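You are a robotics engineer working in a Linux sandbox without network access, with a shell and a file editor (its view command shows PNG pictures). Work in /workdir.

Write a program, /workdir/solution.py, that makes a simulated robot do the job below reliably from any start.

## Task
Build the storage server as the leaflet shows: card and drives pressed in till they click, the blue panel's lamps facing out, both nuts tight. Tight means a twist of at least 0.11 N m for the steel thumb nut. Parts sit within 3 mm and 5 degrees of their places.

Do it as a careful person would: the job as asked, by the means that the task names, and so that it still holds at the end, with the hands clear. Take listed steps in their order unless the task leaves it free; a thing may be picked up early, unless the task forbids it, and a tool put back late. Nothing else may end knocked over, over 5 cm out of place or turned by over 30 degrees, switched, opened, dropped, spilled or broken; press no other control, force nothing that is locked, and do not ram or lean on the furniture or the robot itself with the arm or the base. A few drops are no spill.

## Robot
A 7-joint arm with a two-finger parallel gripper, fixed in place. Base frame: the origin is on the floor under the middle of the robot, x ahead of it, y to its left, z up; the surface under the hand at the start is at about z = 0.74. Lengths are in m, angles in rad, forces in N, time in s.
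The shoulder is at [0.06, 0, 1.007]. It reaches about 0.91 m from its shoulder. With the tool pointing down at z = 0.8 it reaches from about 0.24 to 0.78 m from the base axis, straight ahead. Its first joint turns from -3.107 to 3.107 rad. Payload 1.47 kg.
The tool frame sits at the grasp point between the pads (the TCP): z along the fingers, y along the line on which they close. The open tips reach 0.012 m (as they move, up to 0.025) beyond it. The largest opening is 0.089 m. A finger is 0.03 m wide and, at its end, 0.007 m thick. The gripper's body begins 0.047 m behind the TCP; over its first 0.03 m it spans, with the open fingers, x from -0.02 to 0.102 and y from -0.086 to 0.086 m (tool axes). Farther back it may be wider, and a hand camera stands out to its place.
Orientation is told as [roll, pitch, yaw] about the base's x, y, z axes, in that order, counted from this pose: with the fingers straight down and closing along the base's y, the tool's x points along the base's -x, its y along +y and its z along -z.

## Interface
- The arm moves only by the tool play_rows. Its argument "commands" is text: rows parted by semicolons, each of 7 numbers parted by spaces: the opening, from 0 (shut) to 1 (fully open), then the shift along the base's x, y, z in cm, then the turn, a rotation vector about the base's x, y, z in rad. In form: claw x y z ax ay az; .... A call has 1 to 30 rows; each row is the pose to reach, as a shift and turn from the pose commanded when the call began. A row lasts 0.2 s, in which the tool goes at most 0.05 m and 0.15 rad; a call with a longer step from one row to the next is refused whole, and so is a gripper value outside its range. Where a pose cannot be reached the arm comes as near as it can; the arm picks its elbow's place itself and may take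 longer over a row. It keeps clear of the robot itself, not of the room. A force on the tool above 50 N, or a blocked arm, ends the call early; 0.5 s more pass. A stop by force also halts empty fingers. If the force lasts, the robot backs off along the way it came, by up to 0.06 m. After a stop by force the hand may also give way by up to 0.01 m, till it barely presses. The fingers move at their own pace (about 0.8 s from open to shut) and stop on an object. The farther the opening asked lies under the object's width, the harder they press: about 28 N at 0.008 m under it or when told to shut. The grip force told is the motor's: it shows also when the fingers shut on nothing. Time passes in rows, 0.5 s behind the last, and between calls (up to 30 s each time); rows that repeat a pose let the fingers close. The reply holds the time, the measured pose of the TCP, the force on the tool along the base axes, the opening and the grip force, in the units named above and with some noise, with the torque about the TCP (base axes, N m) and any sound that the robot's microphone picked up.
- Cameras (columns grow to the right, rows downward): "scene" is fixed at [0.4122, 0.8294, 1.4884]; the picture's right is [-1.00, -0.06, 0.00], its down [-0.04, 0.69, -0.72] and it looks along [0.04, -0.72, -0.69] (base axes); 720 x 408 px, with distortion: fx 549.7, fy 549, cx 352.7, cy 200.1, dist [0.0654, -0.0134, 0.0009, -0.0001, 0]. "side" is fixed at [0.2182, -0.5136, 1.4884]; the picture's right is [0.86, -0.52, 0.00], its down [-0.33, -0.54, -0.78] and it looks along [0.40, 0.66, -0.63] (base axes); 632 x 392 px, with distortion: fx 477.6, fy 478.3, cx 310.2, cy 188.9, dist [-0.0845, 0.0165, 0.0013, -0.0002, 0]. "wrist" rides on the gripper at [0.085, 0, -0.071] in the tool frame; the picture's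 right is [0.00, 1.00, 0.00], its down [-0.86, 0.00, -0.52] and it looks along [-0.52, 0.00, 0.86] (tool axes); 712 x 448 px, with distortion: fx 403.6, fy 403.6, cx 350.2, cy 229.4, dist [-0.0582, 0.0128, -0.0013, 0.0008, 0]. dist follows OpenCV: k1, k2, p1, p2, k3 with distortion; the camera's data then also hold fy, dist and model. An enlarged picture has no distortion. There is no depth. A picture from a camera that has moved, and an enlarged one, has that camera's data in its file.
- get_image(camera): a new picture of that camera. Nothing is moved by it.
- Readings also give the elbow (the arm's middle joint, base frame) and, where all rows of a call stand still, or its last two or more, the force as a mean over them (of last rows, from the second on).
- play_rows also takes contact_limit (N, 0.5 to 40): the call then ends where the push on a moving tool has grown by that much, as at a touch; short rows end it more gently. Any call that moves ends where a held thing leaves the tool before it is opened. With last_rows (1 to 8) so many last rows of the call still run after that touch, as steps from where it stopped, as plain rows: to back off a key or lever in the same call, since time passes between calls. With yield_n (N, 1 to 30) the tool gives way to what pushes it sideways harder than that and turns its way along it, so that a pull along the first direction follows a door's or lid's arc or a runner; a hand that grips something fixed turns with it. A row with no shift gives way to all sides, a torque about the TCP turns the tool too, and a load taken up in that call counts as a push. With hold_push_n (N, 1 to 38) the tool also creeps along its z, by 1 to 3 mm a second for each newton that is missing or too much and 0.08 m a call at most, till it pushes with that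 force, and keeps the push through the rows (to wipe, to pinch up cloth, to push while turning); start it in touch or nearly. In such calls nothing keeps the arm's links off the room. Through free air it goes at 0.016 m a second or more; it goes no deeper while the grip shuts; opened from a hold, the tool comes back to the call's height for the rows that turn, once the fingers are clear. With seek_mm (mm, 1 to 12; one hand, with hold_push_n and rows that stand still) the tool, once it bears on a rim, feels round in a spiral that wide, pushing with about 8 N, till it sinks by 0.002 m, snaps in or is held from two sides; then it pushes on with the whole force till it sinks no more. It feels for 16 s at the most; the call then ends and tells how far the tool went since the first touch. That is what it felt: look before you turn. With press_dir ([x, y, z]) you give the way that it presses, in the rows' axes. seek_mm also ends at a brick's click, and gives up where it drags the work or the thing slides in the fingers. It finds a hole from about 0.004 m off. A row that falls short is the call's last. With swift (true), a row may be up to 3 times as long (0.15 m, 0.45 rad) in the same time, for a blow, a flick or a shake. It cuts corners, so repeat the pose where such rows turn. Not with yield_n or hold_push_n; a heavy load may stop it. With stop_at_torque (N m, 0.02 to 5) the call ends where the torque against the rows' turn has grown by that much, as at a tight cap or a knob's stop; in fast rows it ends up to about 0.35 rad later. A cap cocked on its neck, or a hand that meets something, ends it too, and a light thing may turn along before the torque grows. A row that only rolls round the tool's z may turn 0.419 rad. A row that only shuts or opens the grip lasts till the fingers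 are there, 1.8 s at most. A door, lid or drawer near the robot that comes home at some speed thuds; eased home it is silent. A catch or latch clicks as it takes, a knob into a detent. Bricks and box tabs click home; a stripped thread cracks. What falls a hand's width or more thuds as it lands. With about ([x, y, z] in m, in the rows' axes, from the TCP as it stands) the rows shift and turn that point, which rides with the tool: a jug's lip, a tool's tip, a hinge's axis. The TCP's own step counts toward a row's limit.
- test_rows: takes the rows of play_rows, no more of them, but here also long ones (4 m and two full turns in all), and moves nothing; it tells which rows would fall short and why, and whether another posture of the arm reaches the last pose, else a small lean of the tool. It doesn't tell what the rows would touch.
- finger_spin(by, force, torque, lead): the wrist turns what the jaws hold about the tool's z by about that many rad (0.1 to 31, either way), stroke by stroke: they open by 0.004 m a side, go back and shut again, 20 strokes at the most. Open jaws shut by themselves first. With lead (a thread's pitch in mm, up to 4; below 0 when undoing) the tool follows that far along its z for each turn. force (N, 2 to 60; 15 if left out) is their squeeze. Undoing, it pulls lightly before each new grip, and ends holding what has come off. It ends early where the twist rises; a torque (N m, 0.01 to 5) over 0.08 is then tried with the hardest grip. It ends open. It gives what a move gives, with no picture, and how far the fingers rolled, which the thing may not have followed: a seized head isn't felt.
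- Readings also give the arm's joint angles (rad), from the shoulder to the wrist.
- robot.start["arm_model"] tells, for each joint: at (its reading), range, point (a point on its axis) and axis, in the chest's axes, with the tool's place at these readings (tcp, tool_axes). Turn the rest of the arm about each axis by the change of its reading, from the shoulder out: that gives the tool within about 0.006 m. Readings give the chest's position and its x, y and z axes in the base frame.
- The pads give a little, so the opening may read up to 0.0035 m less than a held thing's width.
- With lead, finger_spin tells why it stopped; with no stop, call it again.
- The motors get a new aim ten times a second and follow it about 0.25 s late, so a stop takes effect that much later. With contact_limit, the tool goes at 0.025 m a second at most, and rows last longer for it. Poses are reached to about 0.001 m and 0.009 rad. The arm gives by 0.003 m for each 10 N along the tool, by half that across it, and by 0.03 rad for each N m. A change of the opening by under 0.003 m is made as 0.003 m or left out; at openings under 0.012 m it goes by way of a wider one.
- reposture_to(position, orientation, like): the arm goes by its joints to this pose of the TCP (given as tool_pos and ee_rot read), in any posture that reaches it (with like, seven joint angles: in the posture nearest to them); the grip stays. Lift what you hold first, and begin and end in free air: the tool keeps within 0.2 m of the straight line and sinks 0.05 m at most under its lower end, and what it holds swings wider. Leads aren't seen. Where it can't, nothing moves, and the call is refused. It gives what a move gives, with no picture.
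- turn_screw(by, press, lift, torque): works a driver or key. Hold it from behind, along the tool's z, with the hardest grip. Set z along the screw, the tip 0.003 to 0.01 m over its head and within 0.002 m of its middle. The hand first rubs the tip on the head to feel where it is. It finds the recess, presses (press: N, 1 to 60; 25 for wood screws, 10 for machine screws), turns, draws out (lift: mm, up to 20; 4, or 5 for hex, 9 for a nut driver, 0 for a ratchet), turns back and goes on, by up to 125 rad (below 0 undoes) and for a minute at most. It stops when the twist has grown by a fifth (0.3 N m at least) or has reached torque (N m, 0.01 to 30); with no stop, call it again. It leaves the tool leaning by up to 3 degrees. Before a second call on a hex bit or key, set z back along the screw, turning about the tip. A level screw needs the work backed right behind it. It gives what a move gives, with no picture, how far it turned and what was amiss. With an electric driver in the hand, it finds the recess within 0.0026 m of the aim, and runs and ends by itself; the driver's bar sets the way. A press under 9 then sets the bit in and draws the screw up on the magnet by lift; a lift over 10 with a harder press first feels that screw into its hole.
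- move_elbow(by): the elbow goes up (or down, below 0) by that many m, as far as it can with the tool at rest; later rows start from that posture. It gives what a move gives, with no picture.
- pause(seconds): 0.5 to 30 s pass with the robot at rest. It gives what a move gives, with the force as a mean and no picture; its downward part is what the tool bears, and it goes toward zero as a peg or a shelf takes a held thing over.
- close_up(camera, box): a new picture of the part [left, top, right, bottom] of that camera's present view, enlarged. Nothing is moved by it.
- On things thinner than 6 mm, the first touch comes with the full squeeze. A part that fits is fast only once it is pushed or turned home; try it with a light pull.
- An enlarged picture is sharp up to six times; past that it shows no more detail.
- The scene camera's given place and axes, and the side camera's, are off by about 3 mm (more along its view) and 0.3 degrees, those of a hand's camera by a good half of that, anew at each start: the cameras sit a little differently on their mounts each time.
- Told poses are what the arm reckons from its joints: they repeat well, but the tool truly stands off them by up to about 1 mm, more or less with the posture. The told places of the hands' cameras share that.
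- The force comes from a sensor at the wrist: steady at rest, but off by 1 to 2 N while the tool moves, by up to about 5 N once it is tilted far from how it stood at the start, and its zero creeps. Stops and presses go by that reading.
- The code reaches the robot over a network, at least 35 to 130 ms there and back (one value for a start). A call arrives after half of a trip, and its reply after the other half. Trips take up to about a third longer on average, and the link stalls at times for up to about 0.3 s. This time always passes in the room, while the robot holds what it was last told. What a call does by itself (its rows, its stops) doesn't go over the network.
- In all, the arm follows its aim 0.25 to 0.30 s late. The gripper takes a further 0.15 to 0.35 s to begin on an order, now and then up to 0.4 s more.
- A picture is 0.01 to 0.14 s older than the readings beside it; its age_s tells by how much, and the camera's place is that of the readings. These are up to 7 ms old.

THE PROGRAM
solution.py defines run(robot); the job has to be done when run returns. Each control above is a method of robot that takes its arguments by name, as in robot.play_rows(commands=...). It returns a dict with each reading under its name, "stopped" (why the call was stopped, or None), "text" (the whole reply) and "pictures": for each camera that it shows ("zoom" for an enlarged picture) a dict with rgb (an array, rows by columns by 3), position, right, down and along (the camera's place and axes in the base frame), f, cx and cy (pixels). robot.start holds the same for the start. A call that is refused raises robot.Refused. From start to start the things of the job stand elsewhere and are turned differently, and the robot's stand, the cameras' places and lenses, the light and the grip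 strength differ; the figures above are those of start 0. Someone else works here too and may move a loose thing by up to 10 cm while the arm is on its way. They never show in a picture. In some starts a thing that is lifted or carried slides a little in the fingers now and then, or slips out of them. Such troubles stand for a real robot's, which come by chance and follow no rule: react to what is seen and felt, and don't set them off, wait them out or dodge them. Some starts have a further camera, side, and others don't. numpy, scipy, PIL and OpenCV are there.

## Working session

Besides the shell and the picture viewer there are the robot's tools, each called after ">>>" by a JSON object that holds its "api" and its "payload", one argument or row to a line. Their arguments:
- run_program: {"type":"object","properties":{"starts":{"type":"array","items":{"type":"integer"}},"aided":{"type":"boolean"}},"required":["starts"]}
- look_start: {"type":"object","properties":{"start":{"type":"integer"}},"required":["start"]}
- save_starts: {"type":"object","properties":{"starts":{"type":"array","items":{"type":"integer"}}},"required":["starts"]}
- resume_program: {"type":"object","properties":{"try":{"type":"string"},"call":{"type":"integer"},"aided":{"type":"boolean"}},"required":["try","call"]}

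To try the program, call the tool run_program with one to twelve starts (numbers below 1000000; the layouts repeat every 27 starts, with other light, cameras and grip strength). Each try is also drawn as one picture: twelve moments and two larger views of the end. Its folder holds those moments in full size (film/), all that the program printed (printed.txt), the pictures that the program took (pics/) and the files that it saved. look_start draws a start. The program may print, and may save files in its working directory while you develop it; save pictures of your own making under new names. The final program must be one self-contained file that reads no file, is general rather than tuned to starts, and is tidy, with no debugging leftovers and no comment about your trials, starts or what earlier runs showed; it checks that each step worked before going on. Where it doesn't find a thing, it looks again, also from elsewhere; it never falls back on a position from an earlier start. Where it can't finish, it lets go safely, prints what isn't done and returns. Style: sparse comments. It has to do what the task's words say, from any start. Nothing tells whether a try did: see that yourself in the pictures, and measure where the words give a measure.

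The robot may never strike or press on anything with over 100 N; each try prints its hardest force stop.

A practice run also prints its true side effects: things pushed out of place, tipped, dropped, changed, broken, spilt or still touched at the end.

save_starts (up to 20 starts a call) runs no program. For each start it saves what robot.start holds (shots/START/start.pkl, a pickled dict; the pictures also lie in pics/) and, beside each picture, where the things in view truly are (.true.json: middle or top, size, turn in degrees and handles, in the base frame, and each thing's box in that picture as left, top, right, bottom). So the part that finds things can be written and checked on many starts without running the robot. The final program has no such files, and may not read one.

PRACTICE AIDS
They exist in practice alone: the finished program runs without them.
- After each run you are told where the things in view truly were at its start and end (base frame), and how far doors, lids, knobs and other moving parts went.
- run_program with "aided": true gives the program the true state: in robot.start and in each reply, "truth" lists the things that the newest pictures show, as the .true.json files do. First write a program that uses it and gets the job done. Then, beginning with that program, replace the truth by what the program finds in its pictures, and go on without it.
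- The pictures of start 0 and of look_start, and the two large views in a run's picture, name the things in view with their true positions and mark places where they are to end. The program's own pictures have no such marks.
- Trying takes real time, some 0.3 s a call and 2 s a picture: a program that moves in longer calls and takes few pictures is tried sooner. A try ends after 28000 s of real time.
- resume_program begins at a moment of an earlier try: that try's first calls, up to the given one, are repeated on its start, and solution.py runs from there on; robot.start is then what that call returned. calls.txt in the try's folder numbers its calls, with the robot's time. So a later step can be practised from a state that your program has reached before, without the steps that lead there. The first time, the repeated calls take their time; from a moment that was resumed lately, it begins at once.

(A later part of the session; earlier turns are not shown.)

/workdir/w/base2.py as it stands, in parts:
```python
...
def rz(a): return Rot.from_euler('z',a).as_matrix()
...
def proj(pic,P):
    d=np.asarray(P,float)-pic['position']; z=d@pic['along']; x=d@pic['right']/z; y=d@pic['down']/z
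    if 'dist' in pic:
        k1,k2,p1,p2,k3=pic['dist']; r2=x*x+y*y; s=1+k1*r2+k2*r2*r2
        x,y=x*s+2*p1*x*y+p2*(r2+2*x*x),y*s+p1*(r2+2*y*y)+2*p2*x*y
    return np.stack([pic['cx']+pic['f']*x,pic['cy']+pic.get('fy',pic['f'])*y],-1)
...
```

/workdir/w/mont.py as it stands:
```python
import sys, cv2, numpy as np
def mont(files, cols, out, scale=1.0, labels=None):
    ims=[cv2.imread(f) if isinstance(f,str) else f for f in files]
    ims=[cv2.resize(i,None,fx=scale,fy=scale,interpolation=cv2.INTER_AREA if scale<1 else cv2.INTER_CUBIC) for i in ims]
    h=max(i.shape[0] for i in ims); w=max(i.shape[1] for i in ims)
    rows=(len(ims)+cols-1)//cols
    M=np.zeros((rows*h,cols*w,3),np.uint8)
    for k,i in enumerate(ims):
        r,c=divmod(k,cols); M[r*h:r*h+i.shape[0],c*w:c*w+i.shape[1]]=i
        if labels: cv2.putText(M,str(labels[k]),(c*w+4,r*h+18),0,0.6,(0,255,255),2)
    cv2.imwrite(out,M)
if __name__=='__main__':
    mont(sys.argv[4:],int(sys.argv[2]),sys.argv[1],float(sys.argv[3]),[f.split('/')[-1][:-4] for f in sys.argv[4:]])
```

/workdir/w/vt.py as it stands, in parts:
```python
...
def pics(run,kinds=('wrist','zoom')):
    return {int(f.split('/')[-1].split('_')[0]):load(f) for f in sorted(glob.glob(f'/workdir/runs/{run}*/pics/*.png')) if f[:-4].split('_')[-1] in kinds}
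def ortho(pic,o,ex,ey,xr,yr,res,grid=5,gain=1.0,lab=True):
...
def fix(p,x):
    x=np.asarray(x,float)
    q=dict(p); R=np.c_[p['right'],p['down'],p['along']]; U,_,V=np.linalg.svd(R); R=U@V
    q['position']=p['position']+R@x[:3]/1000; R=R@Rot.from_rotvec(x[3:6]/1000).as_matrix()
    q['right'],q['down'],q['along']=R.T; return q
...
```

View /workdir/w/m1.png

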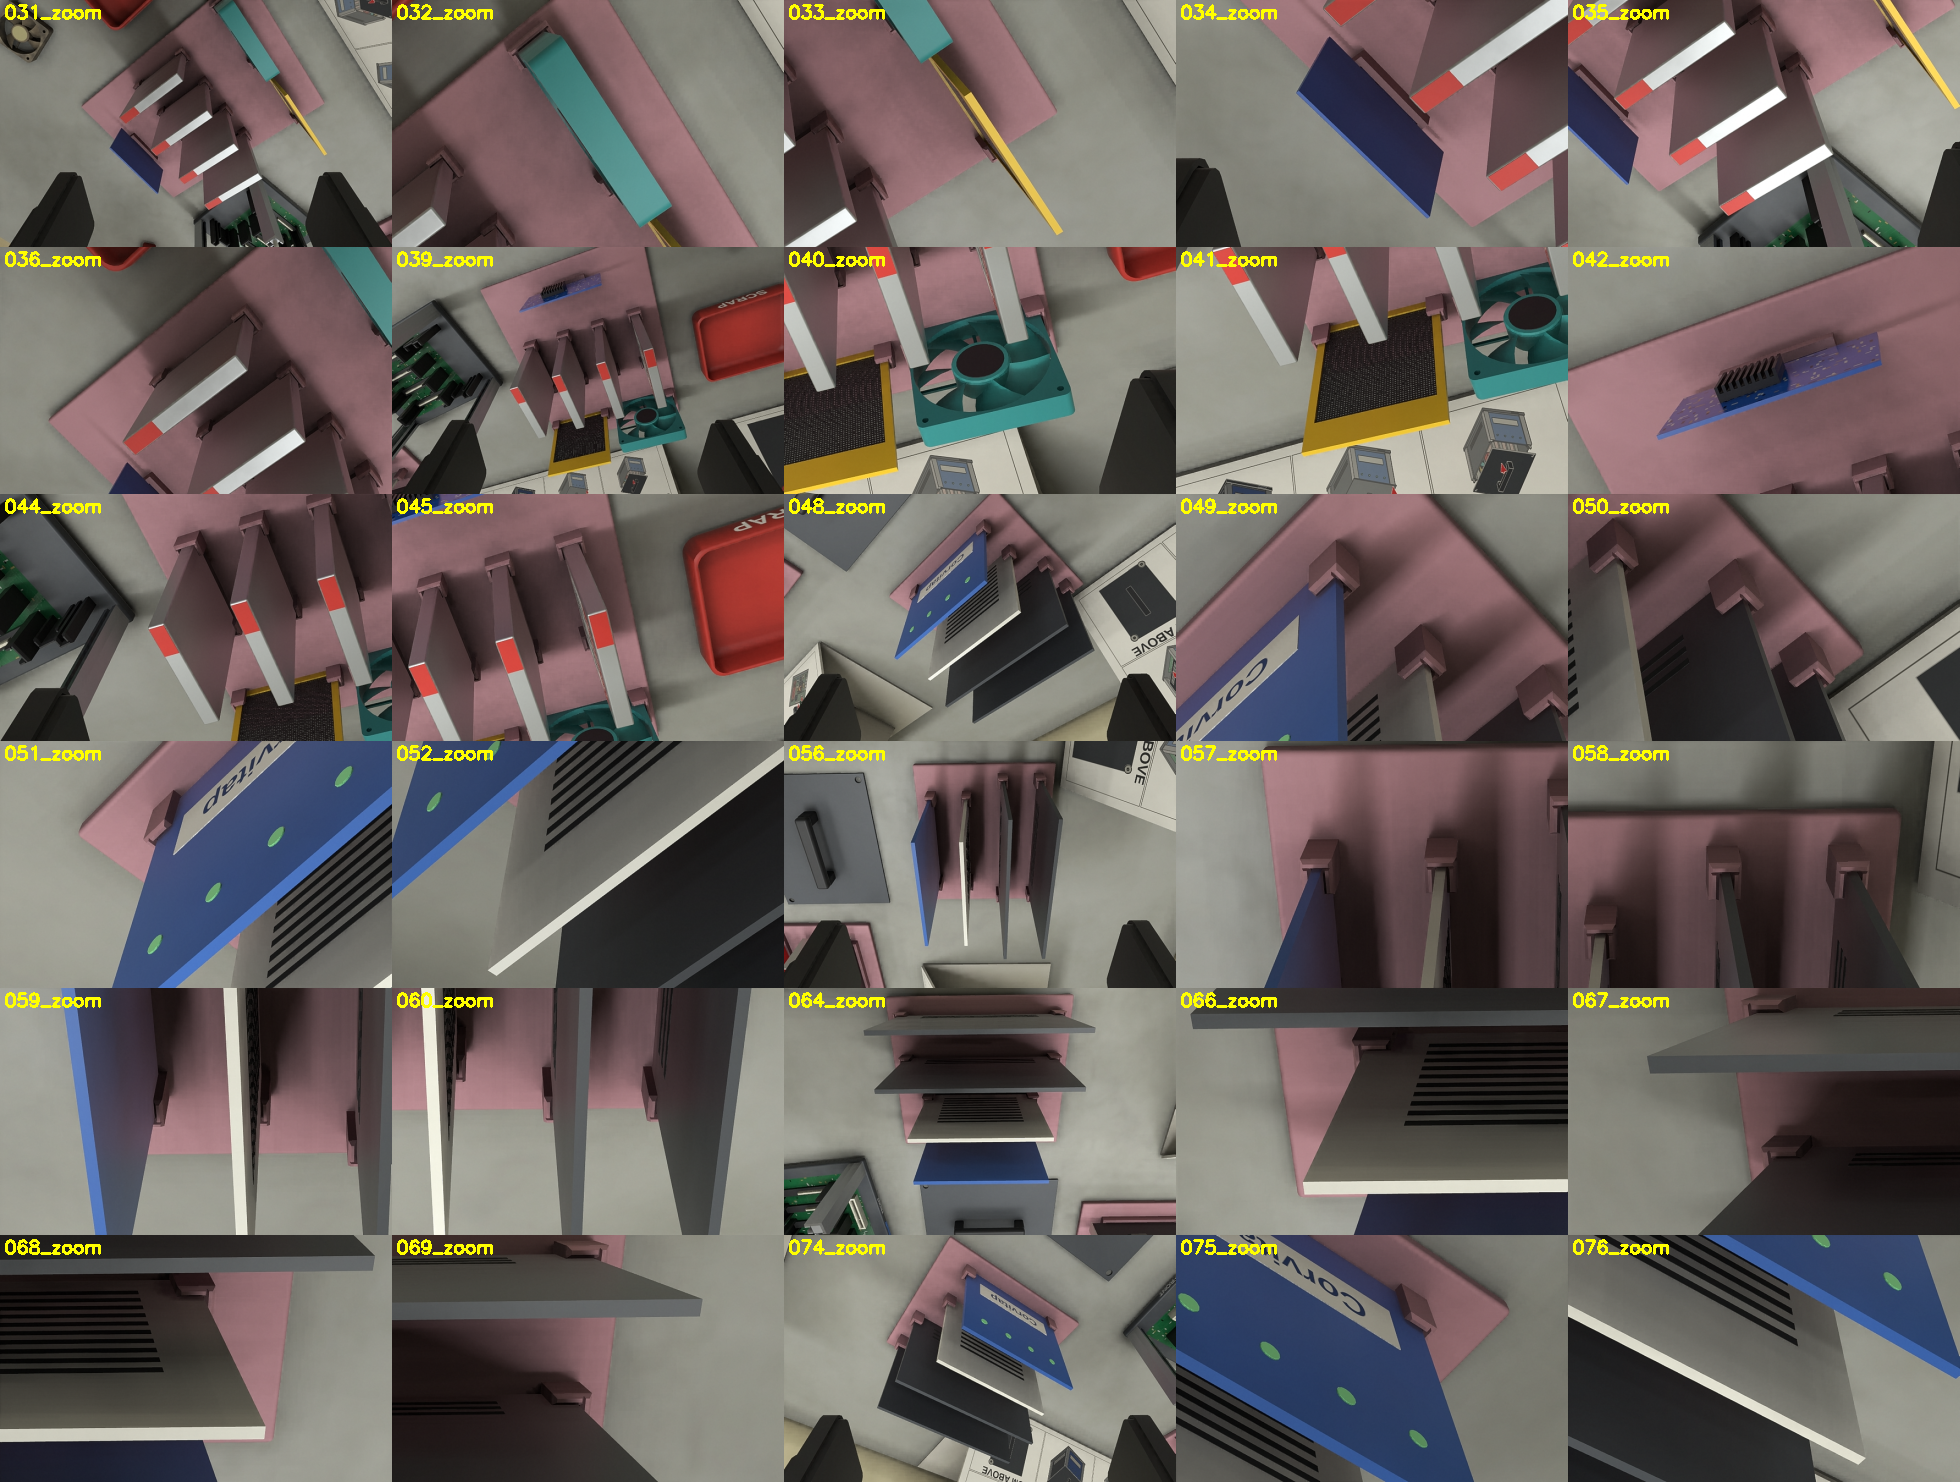

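View /workdir/w/m2.png

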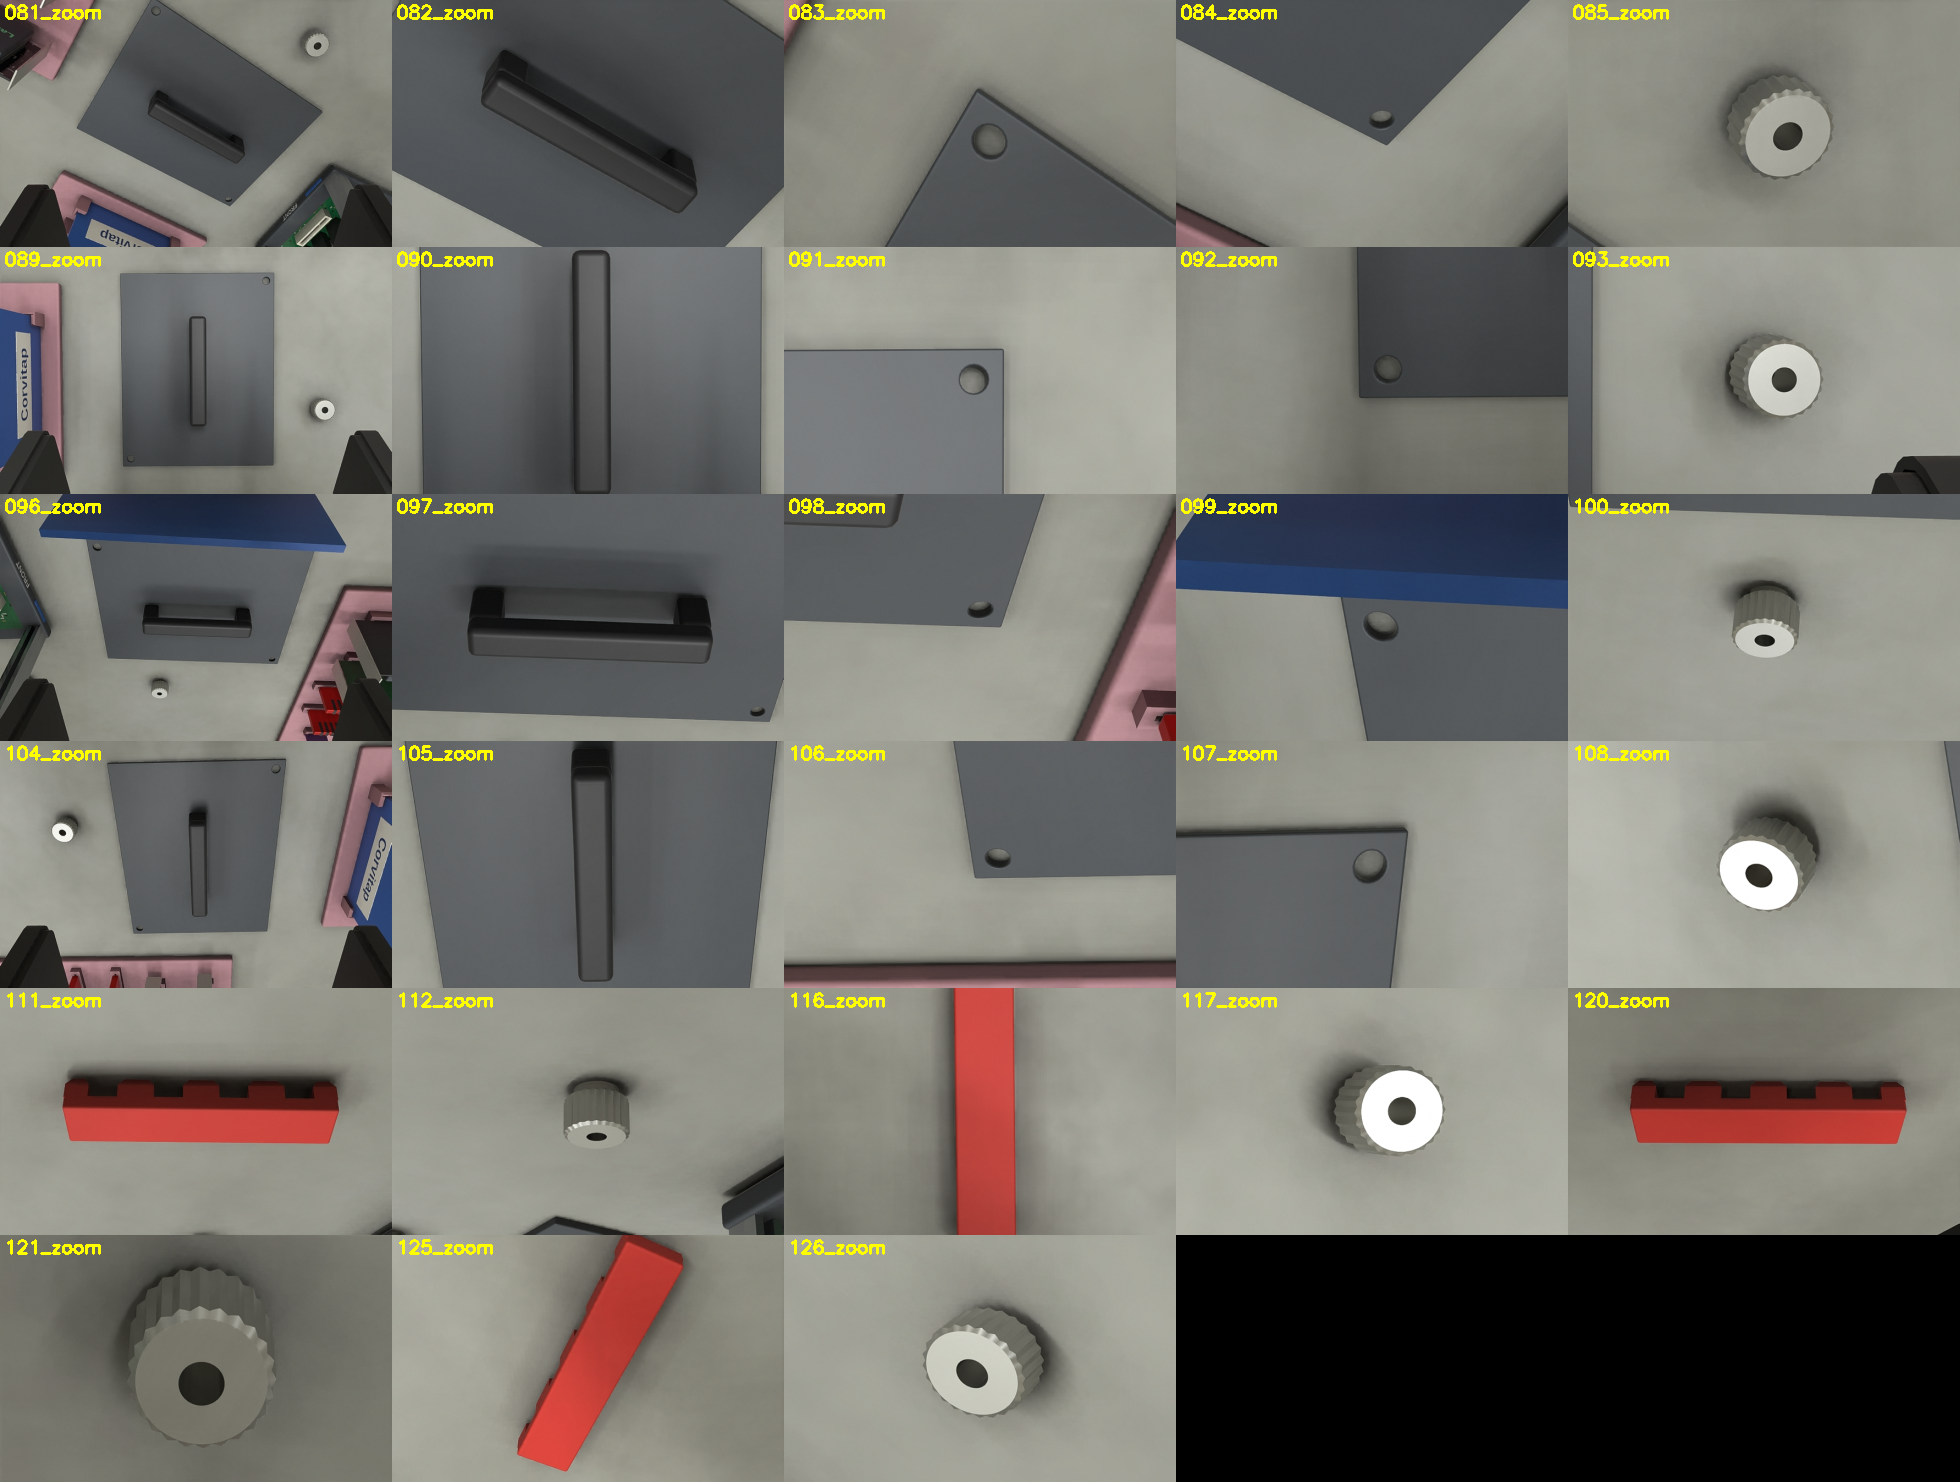

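View /workdir/w/m3.png

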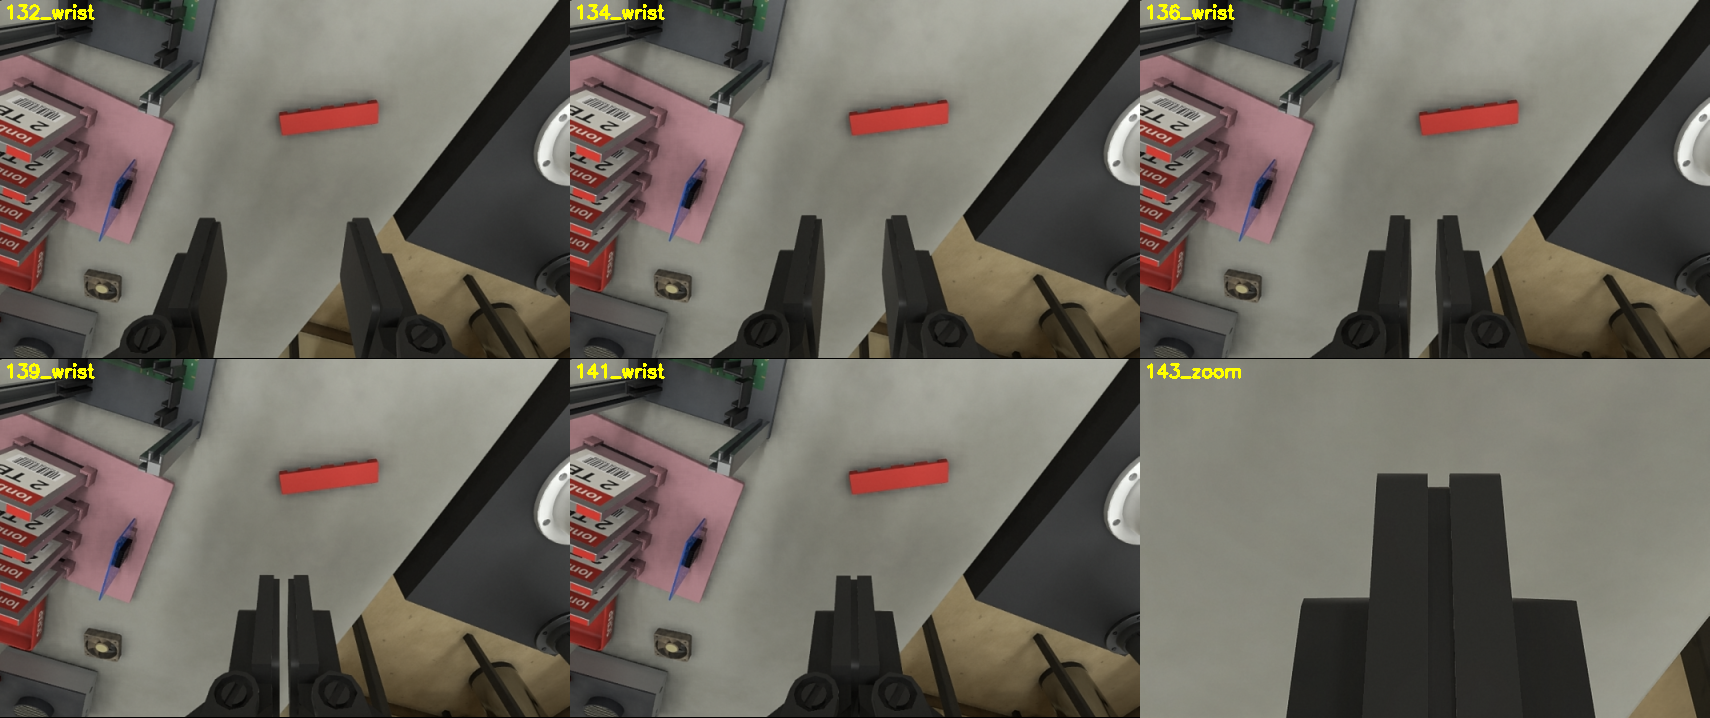

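```bash
cd /workdir/w; cat > geo.py <<'E'
import numpy as np, cv2
from scipy.spatial.transform import Rotation as Rot
from vt import proj, ray, fix

def block(x0,x1,y0,y1,z0,z1,c=0,h=None):
    x0,x1=sorted((x0,x1)); y0,y1=sorted((y0,y1)); h=c if h is None else h
    ring=lambda i,z:[(x0+i,y0+i,z),(x1-i,y0+i,z),(x1-i,y1-i,z),(x0+i,y1-i,z)]
    return loft([ring(0,z0),ring(0,z1-h),ring(c,z1)] if c else [ring(0,z0),ring(0,z1)])
def loft(rings,ribs=True):
    V=np.array(rings,float)/1000; W=np.roll(V,-1,1)
    e=[np.stack([V,W],2).reshape(-1,2,3)]
    if ribs: e.append(np.stack([V[:-1],V[1:]],2).reshape(-1,2,3))
    n=np.cross(W[:-1]-V[:-1],V[1:]-V[:-1]).reshape(-1,3); n/=np.linalg.norm(n,axis=1,keepdims=True)
    pl=np.r_[np.c_[n,(n*V[:-1].reshape(-1,3)).sum(1)],[[0,0,-1,-V[0,0,2]],[0,0,1,V[-1,0,2]]]]
    return np.concatenate(e),pl
def line(pts,closed=True):
    V=np.array(pts,float)/1000; e=np.stack([V,np.roll(V,-1,0)],1)
    return (e if closed else e[:-1]),None
def circ(x,y,z,r,n=16):
    return [(x+r*np.cos(a),y+r*np.sin(a),z) for a in np.arange(n)*2*np.pi/n]
def hidden(planes,P,C):
    out=np.zeros(len(P),bool); D=C-P
    for pl in planes:
        num=pl[:,3]-5e-5-P@pl[:,:3].T; den=D@pl[:,:3].T
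        with np.errstate(divide='ignore',invalid='ignore'): t=num/den
        lo=np.where(den<0,t,0).max(1); hi=np.where(den>=0,t,1).min(1)
        out|=np.maximum(lo,0)<hi
    return out
def lift(pic):
    if 'lift' not in pic: pic['lift']=cv2.GaussianBlur(np.sqrt(pic['rgb'].astype(np.float32)+4)*16,(0,0),0.7)
    return pic['lift']
def profile(pic,uv,n,R):
    s=np.arange(-R-1,R+1.01,0.5); t=n[:,::-1]*[1,-1]; img=lift(pic); acc=0
    for k in (-2,-1,0,1,2):
        q=(uv[:,None]+n[:,None]*s[None,:,None]+k*t[:,None]).astype(np.float32)
        acc=acc+cv2.remap(img,q[...,0],q[...,1],cv2.INTER_LINEAR,borderMode=cv2.BORDER_REPLICATE)/5
    return s[1:-1],np.linalg.norm(acc[:,2:]-acc[:,:-2],axis=2)/np.sqrt(3)
def find(pic,uv,n,R,floor=1.2):
    s,g=profile(pic,uv,n,R)
    peak=(g[:,1:-1]>=g[:,:-2])&(g[:,1:-1]>g[:,2:])&(g[:,1:-1]>floor)
    sc=peak*g[:,1:-1]/(g[:,1:-1]+4)*np.exp(-0.5*(s[1:-1]/(0.6*R))**2)
    k=sc.argmax(1)+1; i=np.arange(len(uv)); a,b,c=g[i,k-1],g[i,k],g[i,k+1]
    return s[k]+0.25*(a-c)/np.minimum(a-2*b+c,-1e-6)*(sc.max(1)>0), (sc.max(1)>0)*b/(b+4)
def samples(solids,step):
    E=np.concatenate([s[0] for s in solids]); L=np.linalg.norm(E[:,1]-E[:,0],axis=1)
    m=np.maximum(np.round(L/step),1).astype(int)*(L>0.0008)
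    idx=np.repeat(np.arange(len(E)),m); f=np.concatenate([(np.arange(k)+.5)/k for k in m if k])
    return idx,f
def points(solids,idx,f):
    E=np.concatenate([s[0] for s in solids]); d=E[idx,1]-E[idx,0]
    return E[idx,0]+d*f[:,None], d/np.linalg.norm(d,axis=1,keepdims=True)
def T(x,y,z,yaw,rx=0,ry=0):
    return Rot.from_euler('xyz',[rx,ry,yaw]).as_matrix(),np.array([x,y,z],float)
def view(pic,solids,pose,P,D,occ=()):
    R,t=pose; W=P@R.T+t; uv=proj(pic,W); tg=proj(pic,W+D@R.T*1e-3)-uv; l=np.linalg.norm(tg,axis=1)
    ok=(uv[:,0]>5)&(uv[:,0]<706)&(uv[:,1]>5)&(uv[:,1]<442)&((W-pic['position'])@pic['along']>0.02)&(l>0.25*l.max())
    k=np.nonzero(ok)[0]
    k=k[~hidden([s[1] for s in solids if s[1] is not None],P[k],(pic['position']-t)@R)]
    for so,(R2,t2) in occ:
        k=k[~hidden([s[1] for s in so if s[1] is not None],(W[k]-t2)@R2,(pic['position']-t2)@R2)]
    return k,uv[k],(tg/np.maximum(l,1e-9)[:,None])[k][:,::-1]*[1,-1]
def draw(pic,solids,pose,occ=(),scale=1.4,im=None):
    idx,f=samples(solids,0.0007); P,D=points(solids,idx,f); k,uv,n=view(pic,solids,pose,P,D,occ)
    if im is None: im=cv2.resize((255*(pic['rgb'][:,:,::-1]/255.)**0.6).astype(np.uint8),None,fx=scale,fy=scale,interpolation=cv2.INTER_CUBIC)
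    for u,v in (uv+.5)*scale-.5: cv2.circle(im,(int(u*8),int(v*8)),4,(0,0,255),-1,cv2.LINE_AA,3)
    return im
E
python3 - <<'E'
from vt import *
P={i:fix(p,[-1.74,1.14,-2.44,-0.06,-0.22,-6.46]) for i,p in pics('007').items()}
F=np.array([0.551,0.048,0.0]); fr=rz(np.radians(6))
ims=[ortho(P[i],F+[0,0,z],fr[:,0],fr[:,1],xr,yr,0.04,grid=2,gain=1.5) for i,xr,yr,z in ((12,(-72,-48),(-90,-66),0.863),(13,(-72,-48),(66,90),0.863),(14,(48,72),(-90,-66),0.863),(23,(-72,-48),(-90,-66),0.863),(24,(-72,-48),(66,90),0.863),(25,(48,72),(-90,-66),0.863))]
mont(ims,3,'m1.png')
E
```

```text
(no output)
```

View /workdir/w/m1.png

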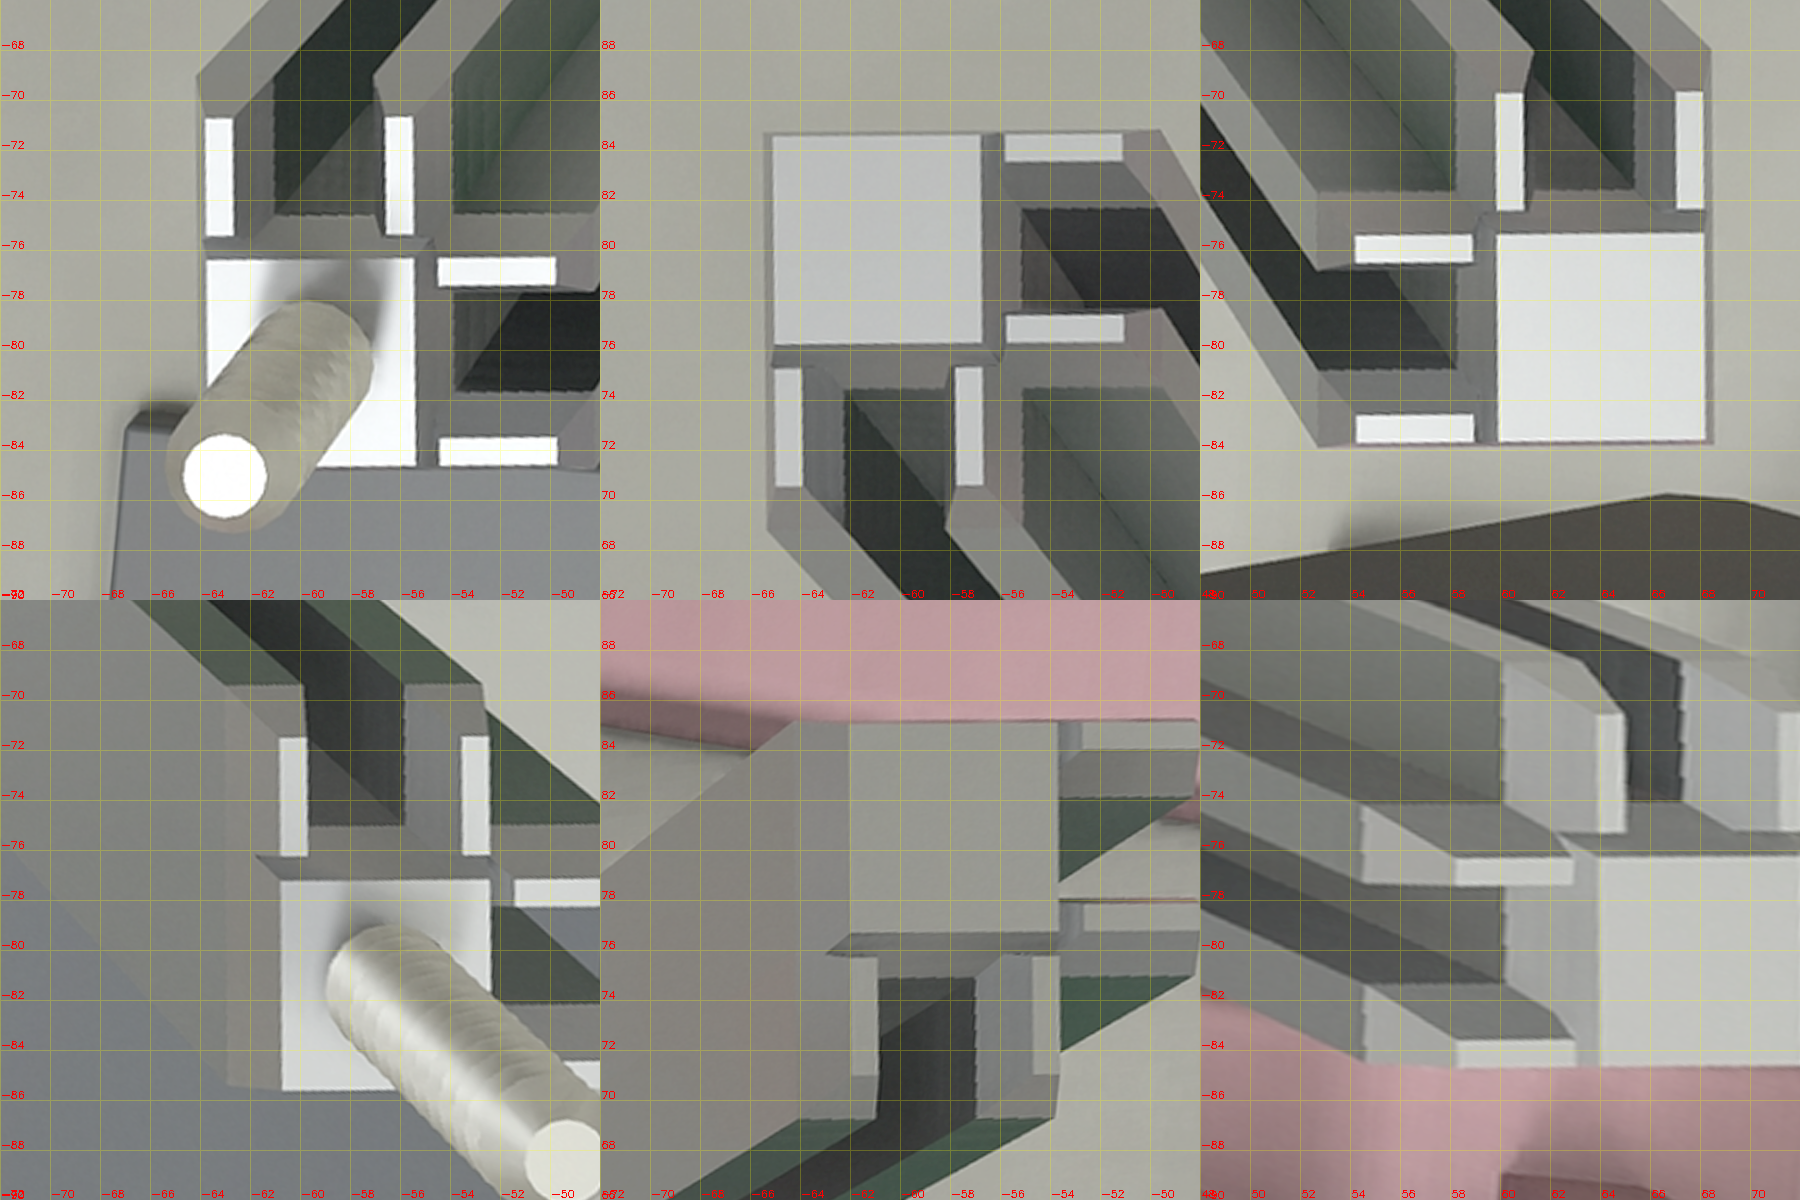

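```bash
cd /workdir/w; cat > fitlib.py <<'E'
from geo import *
from vt import *
def joint(build,par,free,P,ids,Rr,step=0.003,iters=3,prior=None,verbose=True,occ=None):
    """build(par)->list of (solids,pose); par has m0..m5 mount"""
    for it in range(iters):
        objs=build(par); S=[samples(o[0],step) for o in objs]; M=[]
        mount=lambda p:[p['m%d'%i] for i in range(6)]
        for i in ids:
            pic=fix(P[i],mount(par)); pic['lift']=lift(P[i])
            for j,(so,pose) in enumerate(objs):
                Q,D=points(so,*S[j]); k,uv,n=view(pic,so,pose,Q,D,[o for jj,o in enumerate(objs) if jj!=j])
                if len(k)<3: continue
                d,w=find(pic,uv,n,Rr if np.isscalar(Rr) else Rr(pic)); g=w>0
                M.append((i,j,k[g],uv[g]+n[g]*d[g,None],n[g],w[g]))
        def res(p):
            objs=build(p); W=[points(o[0],*S[j])[0]@o[1][0].T+o[1][1] for j,o in enumerate(objs)]
            C={i:fix(P[i],mount(p)) for i in ids}
            return np.concatenate([((proj(C[i],W[j][k])-uv)*n).sum(1) for i,j,k,uv,n,w in M])
        w0=np.concatenate([m[5] for m in M]); r=res(par); J=[]
        for f in free:
            q=dict(par); q[f]+=0.01; J.append((res(q)-r)/0.01)
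        J=np.array(J).T; dx=np.zeros(len(free))
        for k in range(8):
            e=r+J@dx; sc=max(0.4,1.0*np.median(abs(e))); w=w0/(1+(e/sc)**2)
            H=J.T@(J*w[:,None])+np.eye(len(free))*0.5; dx=-np.linalg.solve(H,J.T@(w*r))
        for f,d in zip(free,dx): par[f]+=d
    if verbose: print('n',len(r),'med',round(np.median(abs(e)),2),{f:round(float(par[f]),2) for f in free})
    return par
def show(build,par,P,ids,out,cols=2,scale=1.4):
    ims=[]
    for i in ids:
        pic=fix(P[i],[par['m%d'%k] for k in range(6)]); im=None; objs=build(par)
        for j,(so,pose) in enumerate(objs): im=draw(pic,so,pose,[o for jj,o in enumerate(objs) if jj!=j],scale,im)
        ims.append(im)
    mont(ims,cols,out,1,ids)
E
cat > fitframe.py <<'E'
from fitlib import *
import types,pickle
par=dict(m0=-1.74,m1=1.14,m2=-0.5,m3=0,m4=0,m5=-6.4,x=552,y=48.3,z=740,yaw=6.1,
 bx=67,by=85,bz=10,px=62,py=80,core=5,pz=121,fin=5.5,gr=2.1,c=0.9,h=2.2,stud=135,
 pitch=24.7,fl=4.8,flz=14,cw=1.5,cy0=-34.5,cy1=2.2,cz=18,dy=-5.5,dl=35.5,dw=5.3,wall=3,dz=42,dd=4.5,gc=0.8,gh=1.5,
 fy=48,fw=8,fx=40.5,fd=4.5,fz=40,sy=66.5,sw=2,sx=40.5,sd=4.5,sz=52,
 ky=-60.5,kx0=-23.5,kx1=23.5,kw=4,kz=20,ki=2,kj=2,pcx=53.5,pc0=-67,pc1=44)
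def frame(p):
    p=types.SimpleNamespace(**p); S=[block(-p.bx,p.bx,-p.by,p.by,0,p.bz,0.6)]
    def U(cx,cy,half,gap,deep,top,along_x):
        for s in (-1,1):
            for a0,a1,b0,b1 in ((half,half+p.wall,-gap-p.wall,gap+p.wall),(half-deep,half+1.8,gap,gap+p.wall),(half-deep,half+1.8,-gap-p.wall,-gap)):
                S.append(block(cx+s*a0,cx+s*a1,cy+b0,cy+b1,p.bz,top,p.gc,p.gh) if along_x else block(cx+b0,cx+b1,cy+s*a0,cy+s*a1,p.bz,top,p.gc,p.gh))
    for sx in (-1,1):
        for sy in (-1,1):
            X,Y=sx*p.px,sy*p.py
            S.append(block(X-p.core,X+p.core,Y-p.core,Y+p.core,p.bz,p.pz,p.c,p.h))
            for s in (-1,1):
                S.append(block(X+s*p.gr,X+s*p.core,Y-sy*(p.core-1),Y-sy*(p.core+p.fin),p.bz,p.pz,p.c,p.h))
                S.append(block(X-sx*(p.core-1),X-sx*(p.core+p.fin),Y+s*p.gr,Y+s*p.core,p.bz,p.pz,p.c,p.h))
            if sx==sy:
                S.append((line(circ(X,Y,p.stud,1.55,8))[0],block(X-2.3,X+2.3,Y-2.3,Y+2.3,p.pz,p.stud-0.5)[1]))
    for k in range(4):
        X=(k-1.5)*p.pitch
        S.append(block(X-p.fl,X+p.fl,p.dy-p.dl,p.dy+p.dl,p.bz,p.flz)); S.append(block(X-p.cw,X+p.cw,p.cy0,p.cy1,p.flz,p.cz,0.3,0.8))
        U(X,p.dy,p.dl,p.dw,p.dd,p.dz,False)
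    U(0,p.fy,p.fx,p.fw,p.fd,p.fz,True); U(0,p.sy,p.sx,p.sw,p.sd,p.sz,True)
    S.append(block(p.kx0,p.kx1,p.ky-p.kw,p.ky+p.kw,p.bz,p.kz))
    S.append(line([(p.kx0+p.ki,p.ky-p.kj,p.kz),(p.kx1-p.ki,p.ky-p.kj,p.kz),(p.kx1-p.ki,p.ky+p.kj,p.kz),(p.kx0+p.ki,p.ky+p.kj,p.kz)]))
    S.append(line([(-p.pcx,p.pc0,p.bz+.1),(p.pcx,p.pc0,p.bz+.1),(p.pcx,p.pc1,p.bz+.1),(-p.pcx,p.pc1,p.bz+.1)]))
    return [(S,T(p.x/1000,p.y/1000,p.z/1000,np.radians(p.yaw)))]
P=pics('007'); P.pop(0)
if __name__=='__main__':
    W=[i for i in P if 'dist' in P[i]]; Z=[i for i in P if i not in W and P[i]['f']<1500]
    base=['m%d'%i for i in range(6)]+['x','y','z','yaw']
    joint(frame,par,base,P,W,4,iters=4); joint(frame,par,base+['pz','bz'],P,W,2.5)
    show(frame,par,P,[11,22,8,21],'m1.png'); pickle.dump(par,open('fpar.pkl','wb'))
E
time python3 fitframe.py
```

```text
n 22412 med 0.69 {'m0': -3.0, 'm1': -0.37, 'm2': -2.11, 'm3': -5.24, 'm4': 4.53, 'm5': -4.19, 'x': 551.93, 'y': 48.04, 'z': 743.68, 'yaw': 6.38}
n 21910 med 0.63 {'m0': -3.59, 'm1': -1.83, 'm2': -2.31, 'm3': -10.25, 'm4': 6.49, 'm5': -4.06, 'x': 551.98, 'y': 48.09, 'z': 743.82, 'yaw': 6.44, 'pz': 120.61, 'bz': 10.4}
real	0m12.237s
user	0m11.882s
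sys	0m0.540s
```

View /workdir/w/m1.png

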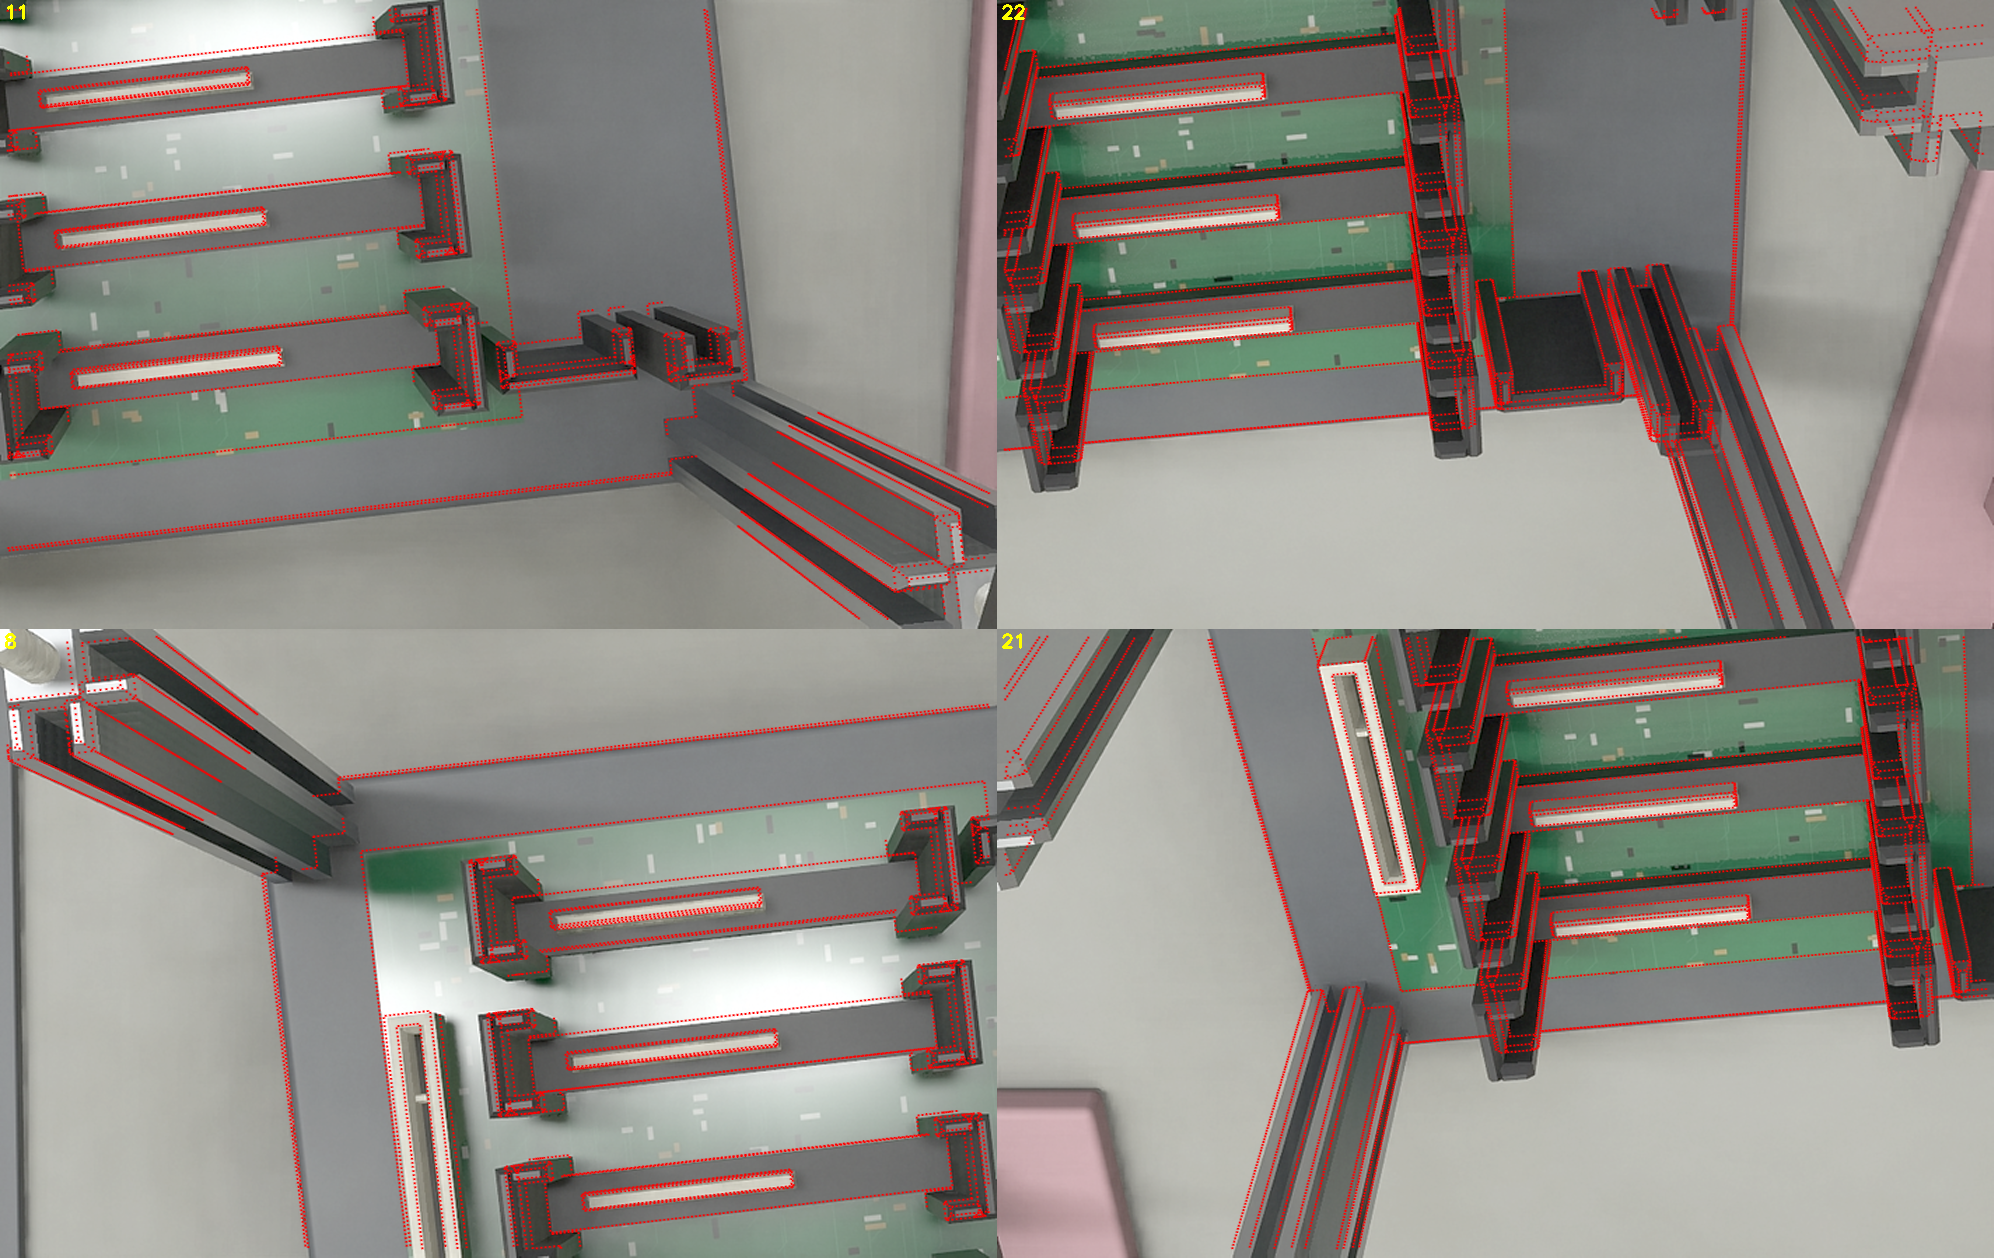

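```bash
cd /workdir/w; cat > fitsmall.py <<'E'
from fitlib import *
import types,pickle
par=dict(m0=-1.74,m1=0.5,m2=0,m3=0,m4=0,m5=-6.4,z=740,lx=526.5,ly=-174,lyaw=0,cx=343,cy=107,cyaw=33,n1x=418,n1y=-141,n2x=415,n2y=0,
 bx=67,by=85,lt=3,hx=62,hy=80,hr=3.3,hw=6,hl=45,hz=28,hb=20,cl=50,cw=11,ch=15,cz=7,cn=5.5,pitch=24.7,nh=2.5,nr=7.3,nz=14)
def build(p):
    p=types.SimpleNamespace(**p)
    L=[block(-p.bx,p.bx,-p.by,p.by,0,p.lt),block(-p.hw,p.hw,-p.hl,p.hl,p.hb,p.hz),line(circ(p.hx,p.hy,p.lt,p.hr)),line(circ(-p.hx,-p.hy,p.lt,p.hr))]
    L+=[block(-p.hw,p.hw,s*(p.hl-12),s*p.hl,p.lt,p.hb) for s in (-1,1)]
    C=[block(-p.cl,p.cl,-p.cw,p.cw,p.cz,p.ch)]
    xs=[-p.cl]+[(k-1.5)*p.pitch+s*p.cn for k in range(4) for s in (-1,1)]+[p.cl]
    C+=[block(xs[2*k],xs[2*k+1],-p.cw,p.cw,0,p.cz) for k in range(5)]
    N=[line(circ(0,0,p.nz,p.nh,12)),line(circ(0,0,p.nz,p.nr,24))]
    z=p.z/1000
    return [(L,T(p.lx/1000,p.ly/1000,z,np.radians(p.lyaw))),(C,T(p.cx/1000,p.cy/1000,z,np.radians(p.cyaw))),(N,T(p.n1x/1000,p.n1y/1000,z,0)),(N,T(p.n2x/1000,p.n2y/1000,z,0))]
P=pics('010'); P={i:p for i,p in P.items() if 80<=i<=126 and i not in (98,99)}
if __name__=='__main__':
    W=[i for i in P if 'dist' in P[i]]; Z=[i for i in P if i not in W and P[i]['f']<1500]
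    base=['m%d'%i for i in range(6)]+'lx ly lyaw cx cy cyaw n1x n1y n2x n2y'.split()
    joint(build,par,base,P,W,5,0.002,iters=4); joint(build,par,base,P,W+Z,4,0.002)
    joint(build,par,base+'bx by lt hx hy hr hw hl hz cl cw cn cz nh nr'.split(),P,list(P),lambda p:3+p['f']/500,0.0015,iters=4)
    joint(build,par,base+'z bx by lt hx hy hr hw hl hz cl cw cn cz nh nr pitch ch hb'.split(),P,list(P),3,0.0015,iters=4)
    show(build,par,P,[82,83,97,111,116,121,100,107,90],'m1.png',3,0.93); pickle.dump(par,open('spar.pkl','wb'))
E
time python3 fitsmall.py
```

```text
n 4936 med 0.44 {'m0': -2.11, 'm1': -0.11, 'm2': 2.96, 'm3': -2.28, 'm4': 3.57, 'm5': -1.0, 'lx': 526.68, 'ly': -173.17, 'lyaw': 0.58, 'cx': 342.87, 'cy': 106.85, 'cyaw': 32.79, 'n1x': 418.17, 'n1y': -140.25, 'n2x': 415.36, 'n2y': 1.15}
n 9140 med 0.55 {'m0': -2.18, 'm1': 0.26, 'm2': 2.77, 'm3': -0.92, 'm4': 3.56, 'm5': -1.56, 'lx': 526.75, 'ly': -173.12, 'lyaw': 0.65, 'cx': 342.88, 'cy': 107.18, 'cyaw': 32.81, 'n1x': 418.11, 'n1y': -140.33, 'n2x': 415.44, 'n2y': 1.15}
n 13046 med 0.48 {'m0': -1.86, 'm1': -0.11, 'm2': 1.74, 'm3': -1.94, 'm4': 2.51, 'm5': -0.3, 'lx': 526.77, 'ly': -173.12, 'lyaw': 0.56, 'cx': 342.73, 'cy': 107.28, 'cyaw': 32.71, 'n1x': 417.87, 'n1y': -140.12, 'n2x': 415.56, 'n2y': 0.61, 'bx': 66.98, 'by': 85.13, 'lt': 3.54, 'hx': 62.96, 'hy': 81.08, 'hr': 4.24, 'hw': 6.45, 'hl': 44.72, 'hz': 27.32, 'cl': 50.07, 'cw': 10.91, 'cn': 5.81, 'cz': 4.07, 'nh': 2.8, 'nr': 8.33}
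n 12557 med 0.4 {'m0': -2.07, 'm1': -1.33, 'm2': 3.71, 'm3': -5.51, 'm4': 3.1, 'm5': -0.52, 'lx': 526.64, 'ly': -173.18, 'lyaw': 0.56, 'cx': 342.69, 'cy': 107.18, 'cyaw': 32.77, 'n1x': 418.66, 'n1y': -140.43, 'n2x': 415.44, 'n2y': 0.95, 'z': 740.3, 'bx': 66.54, 'by': 84.62, 'lt': 3.24, 'hx': 62.46, 'hy': 80.71, 'hr': 4.26, 'hw': 6.71, 'hl': 44.46, 'hz': 26.26, 'cl': 49.78, 'cw': 10.87, 'cn': 5.95, 'cz': 3.49, 'nh': 2.74, 'nr': 8.28, 'pitch': 24.48, 'ch': 14.12, 'hb': 19.57}
real	0m10.681s
user	0m10.380s
sys	0m1.451s
```

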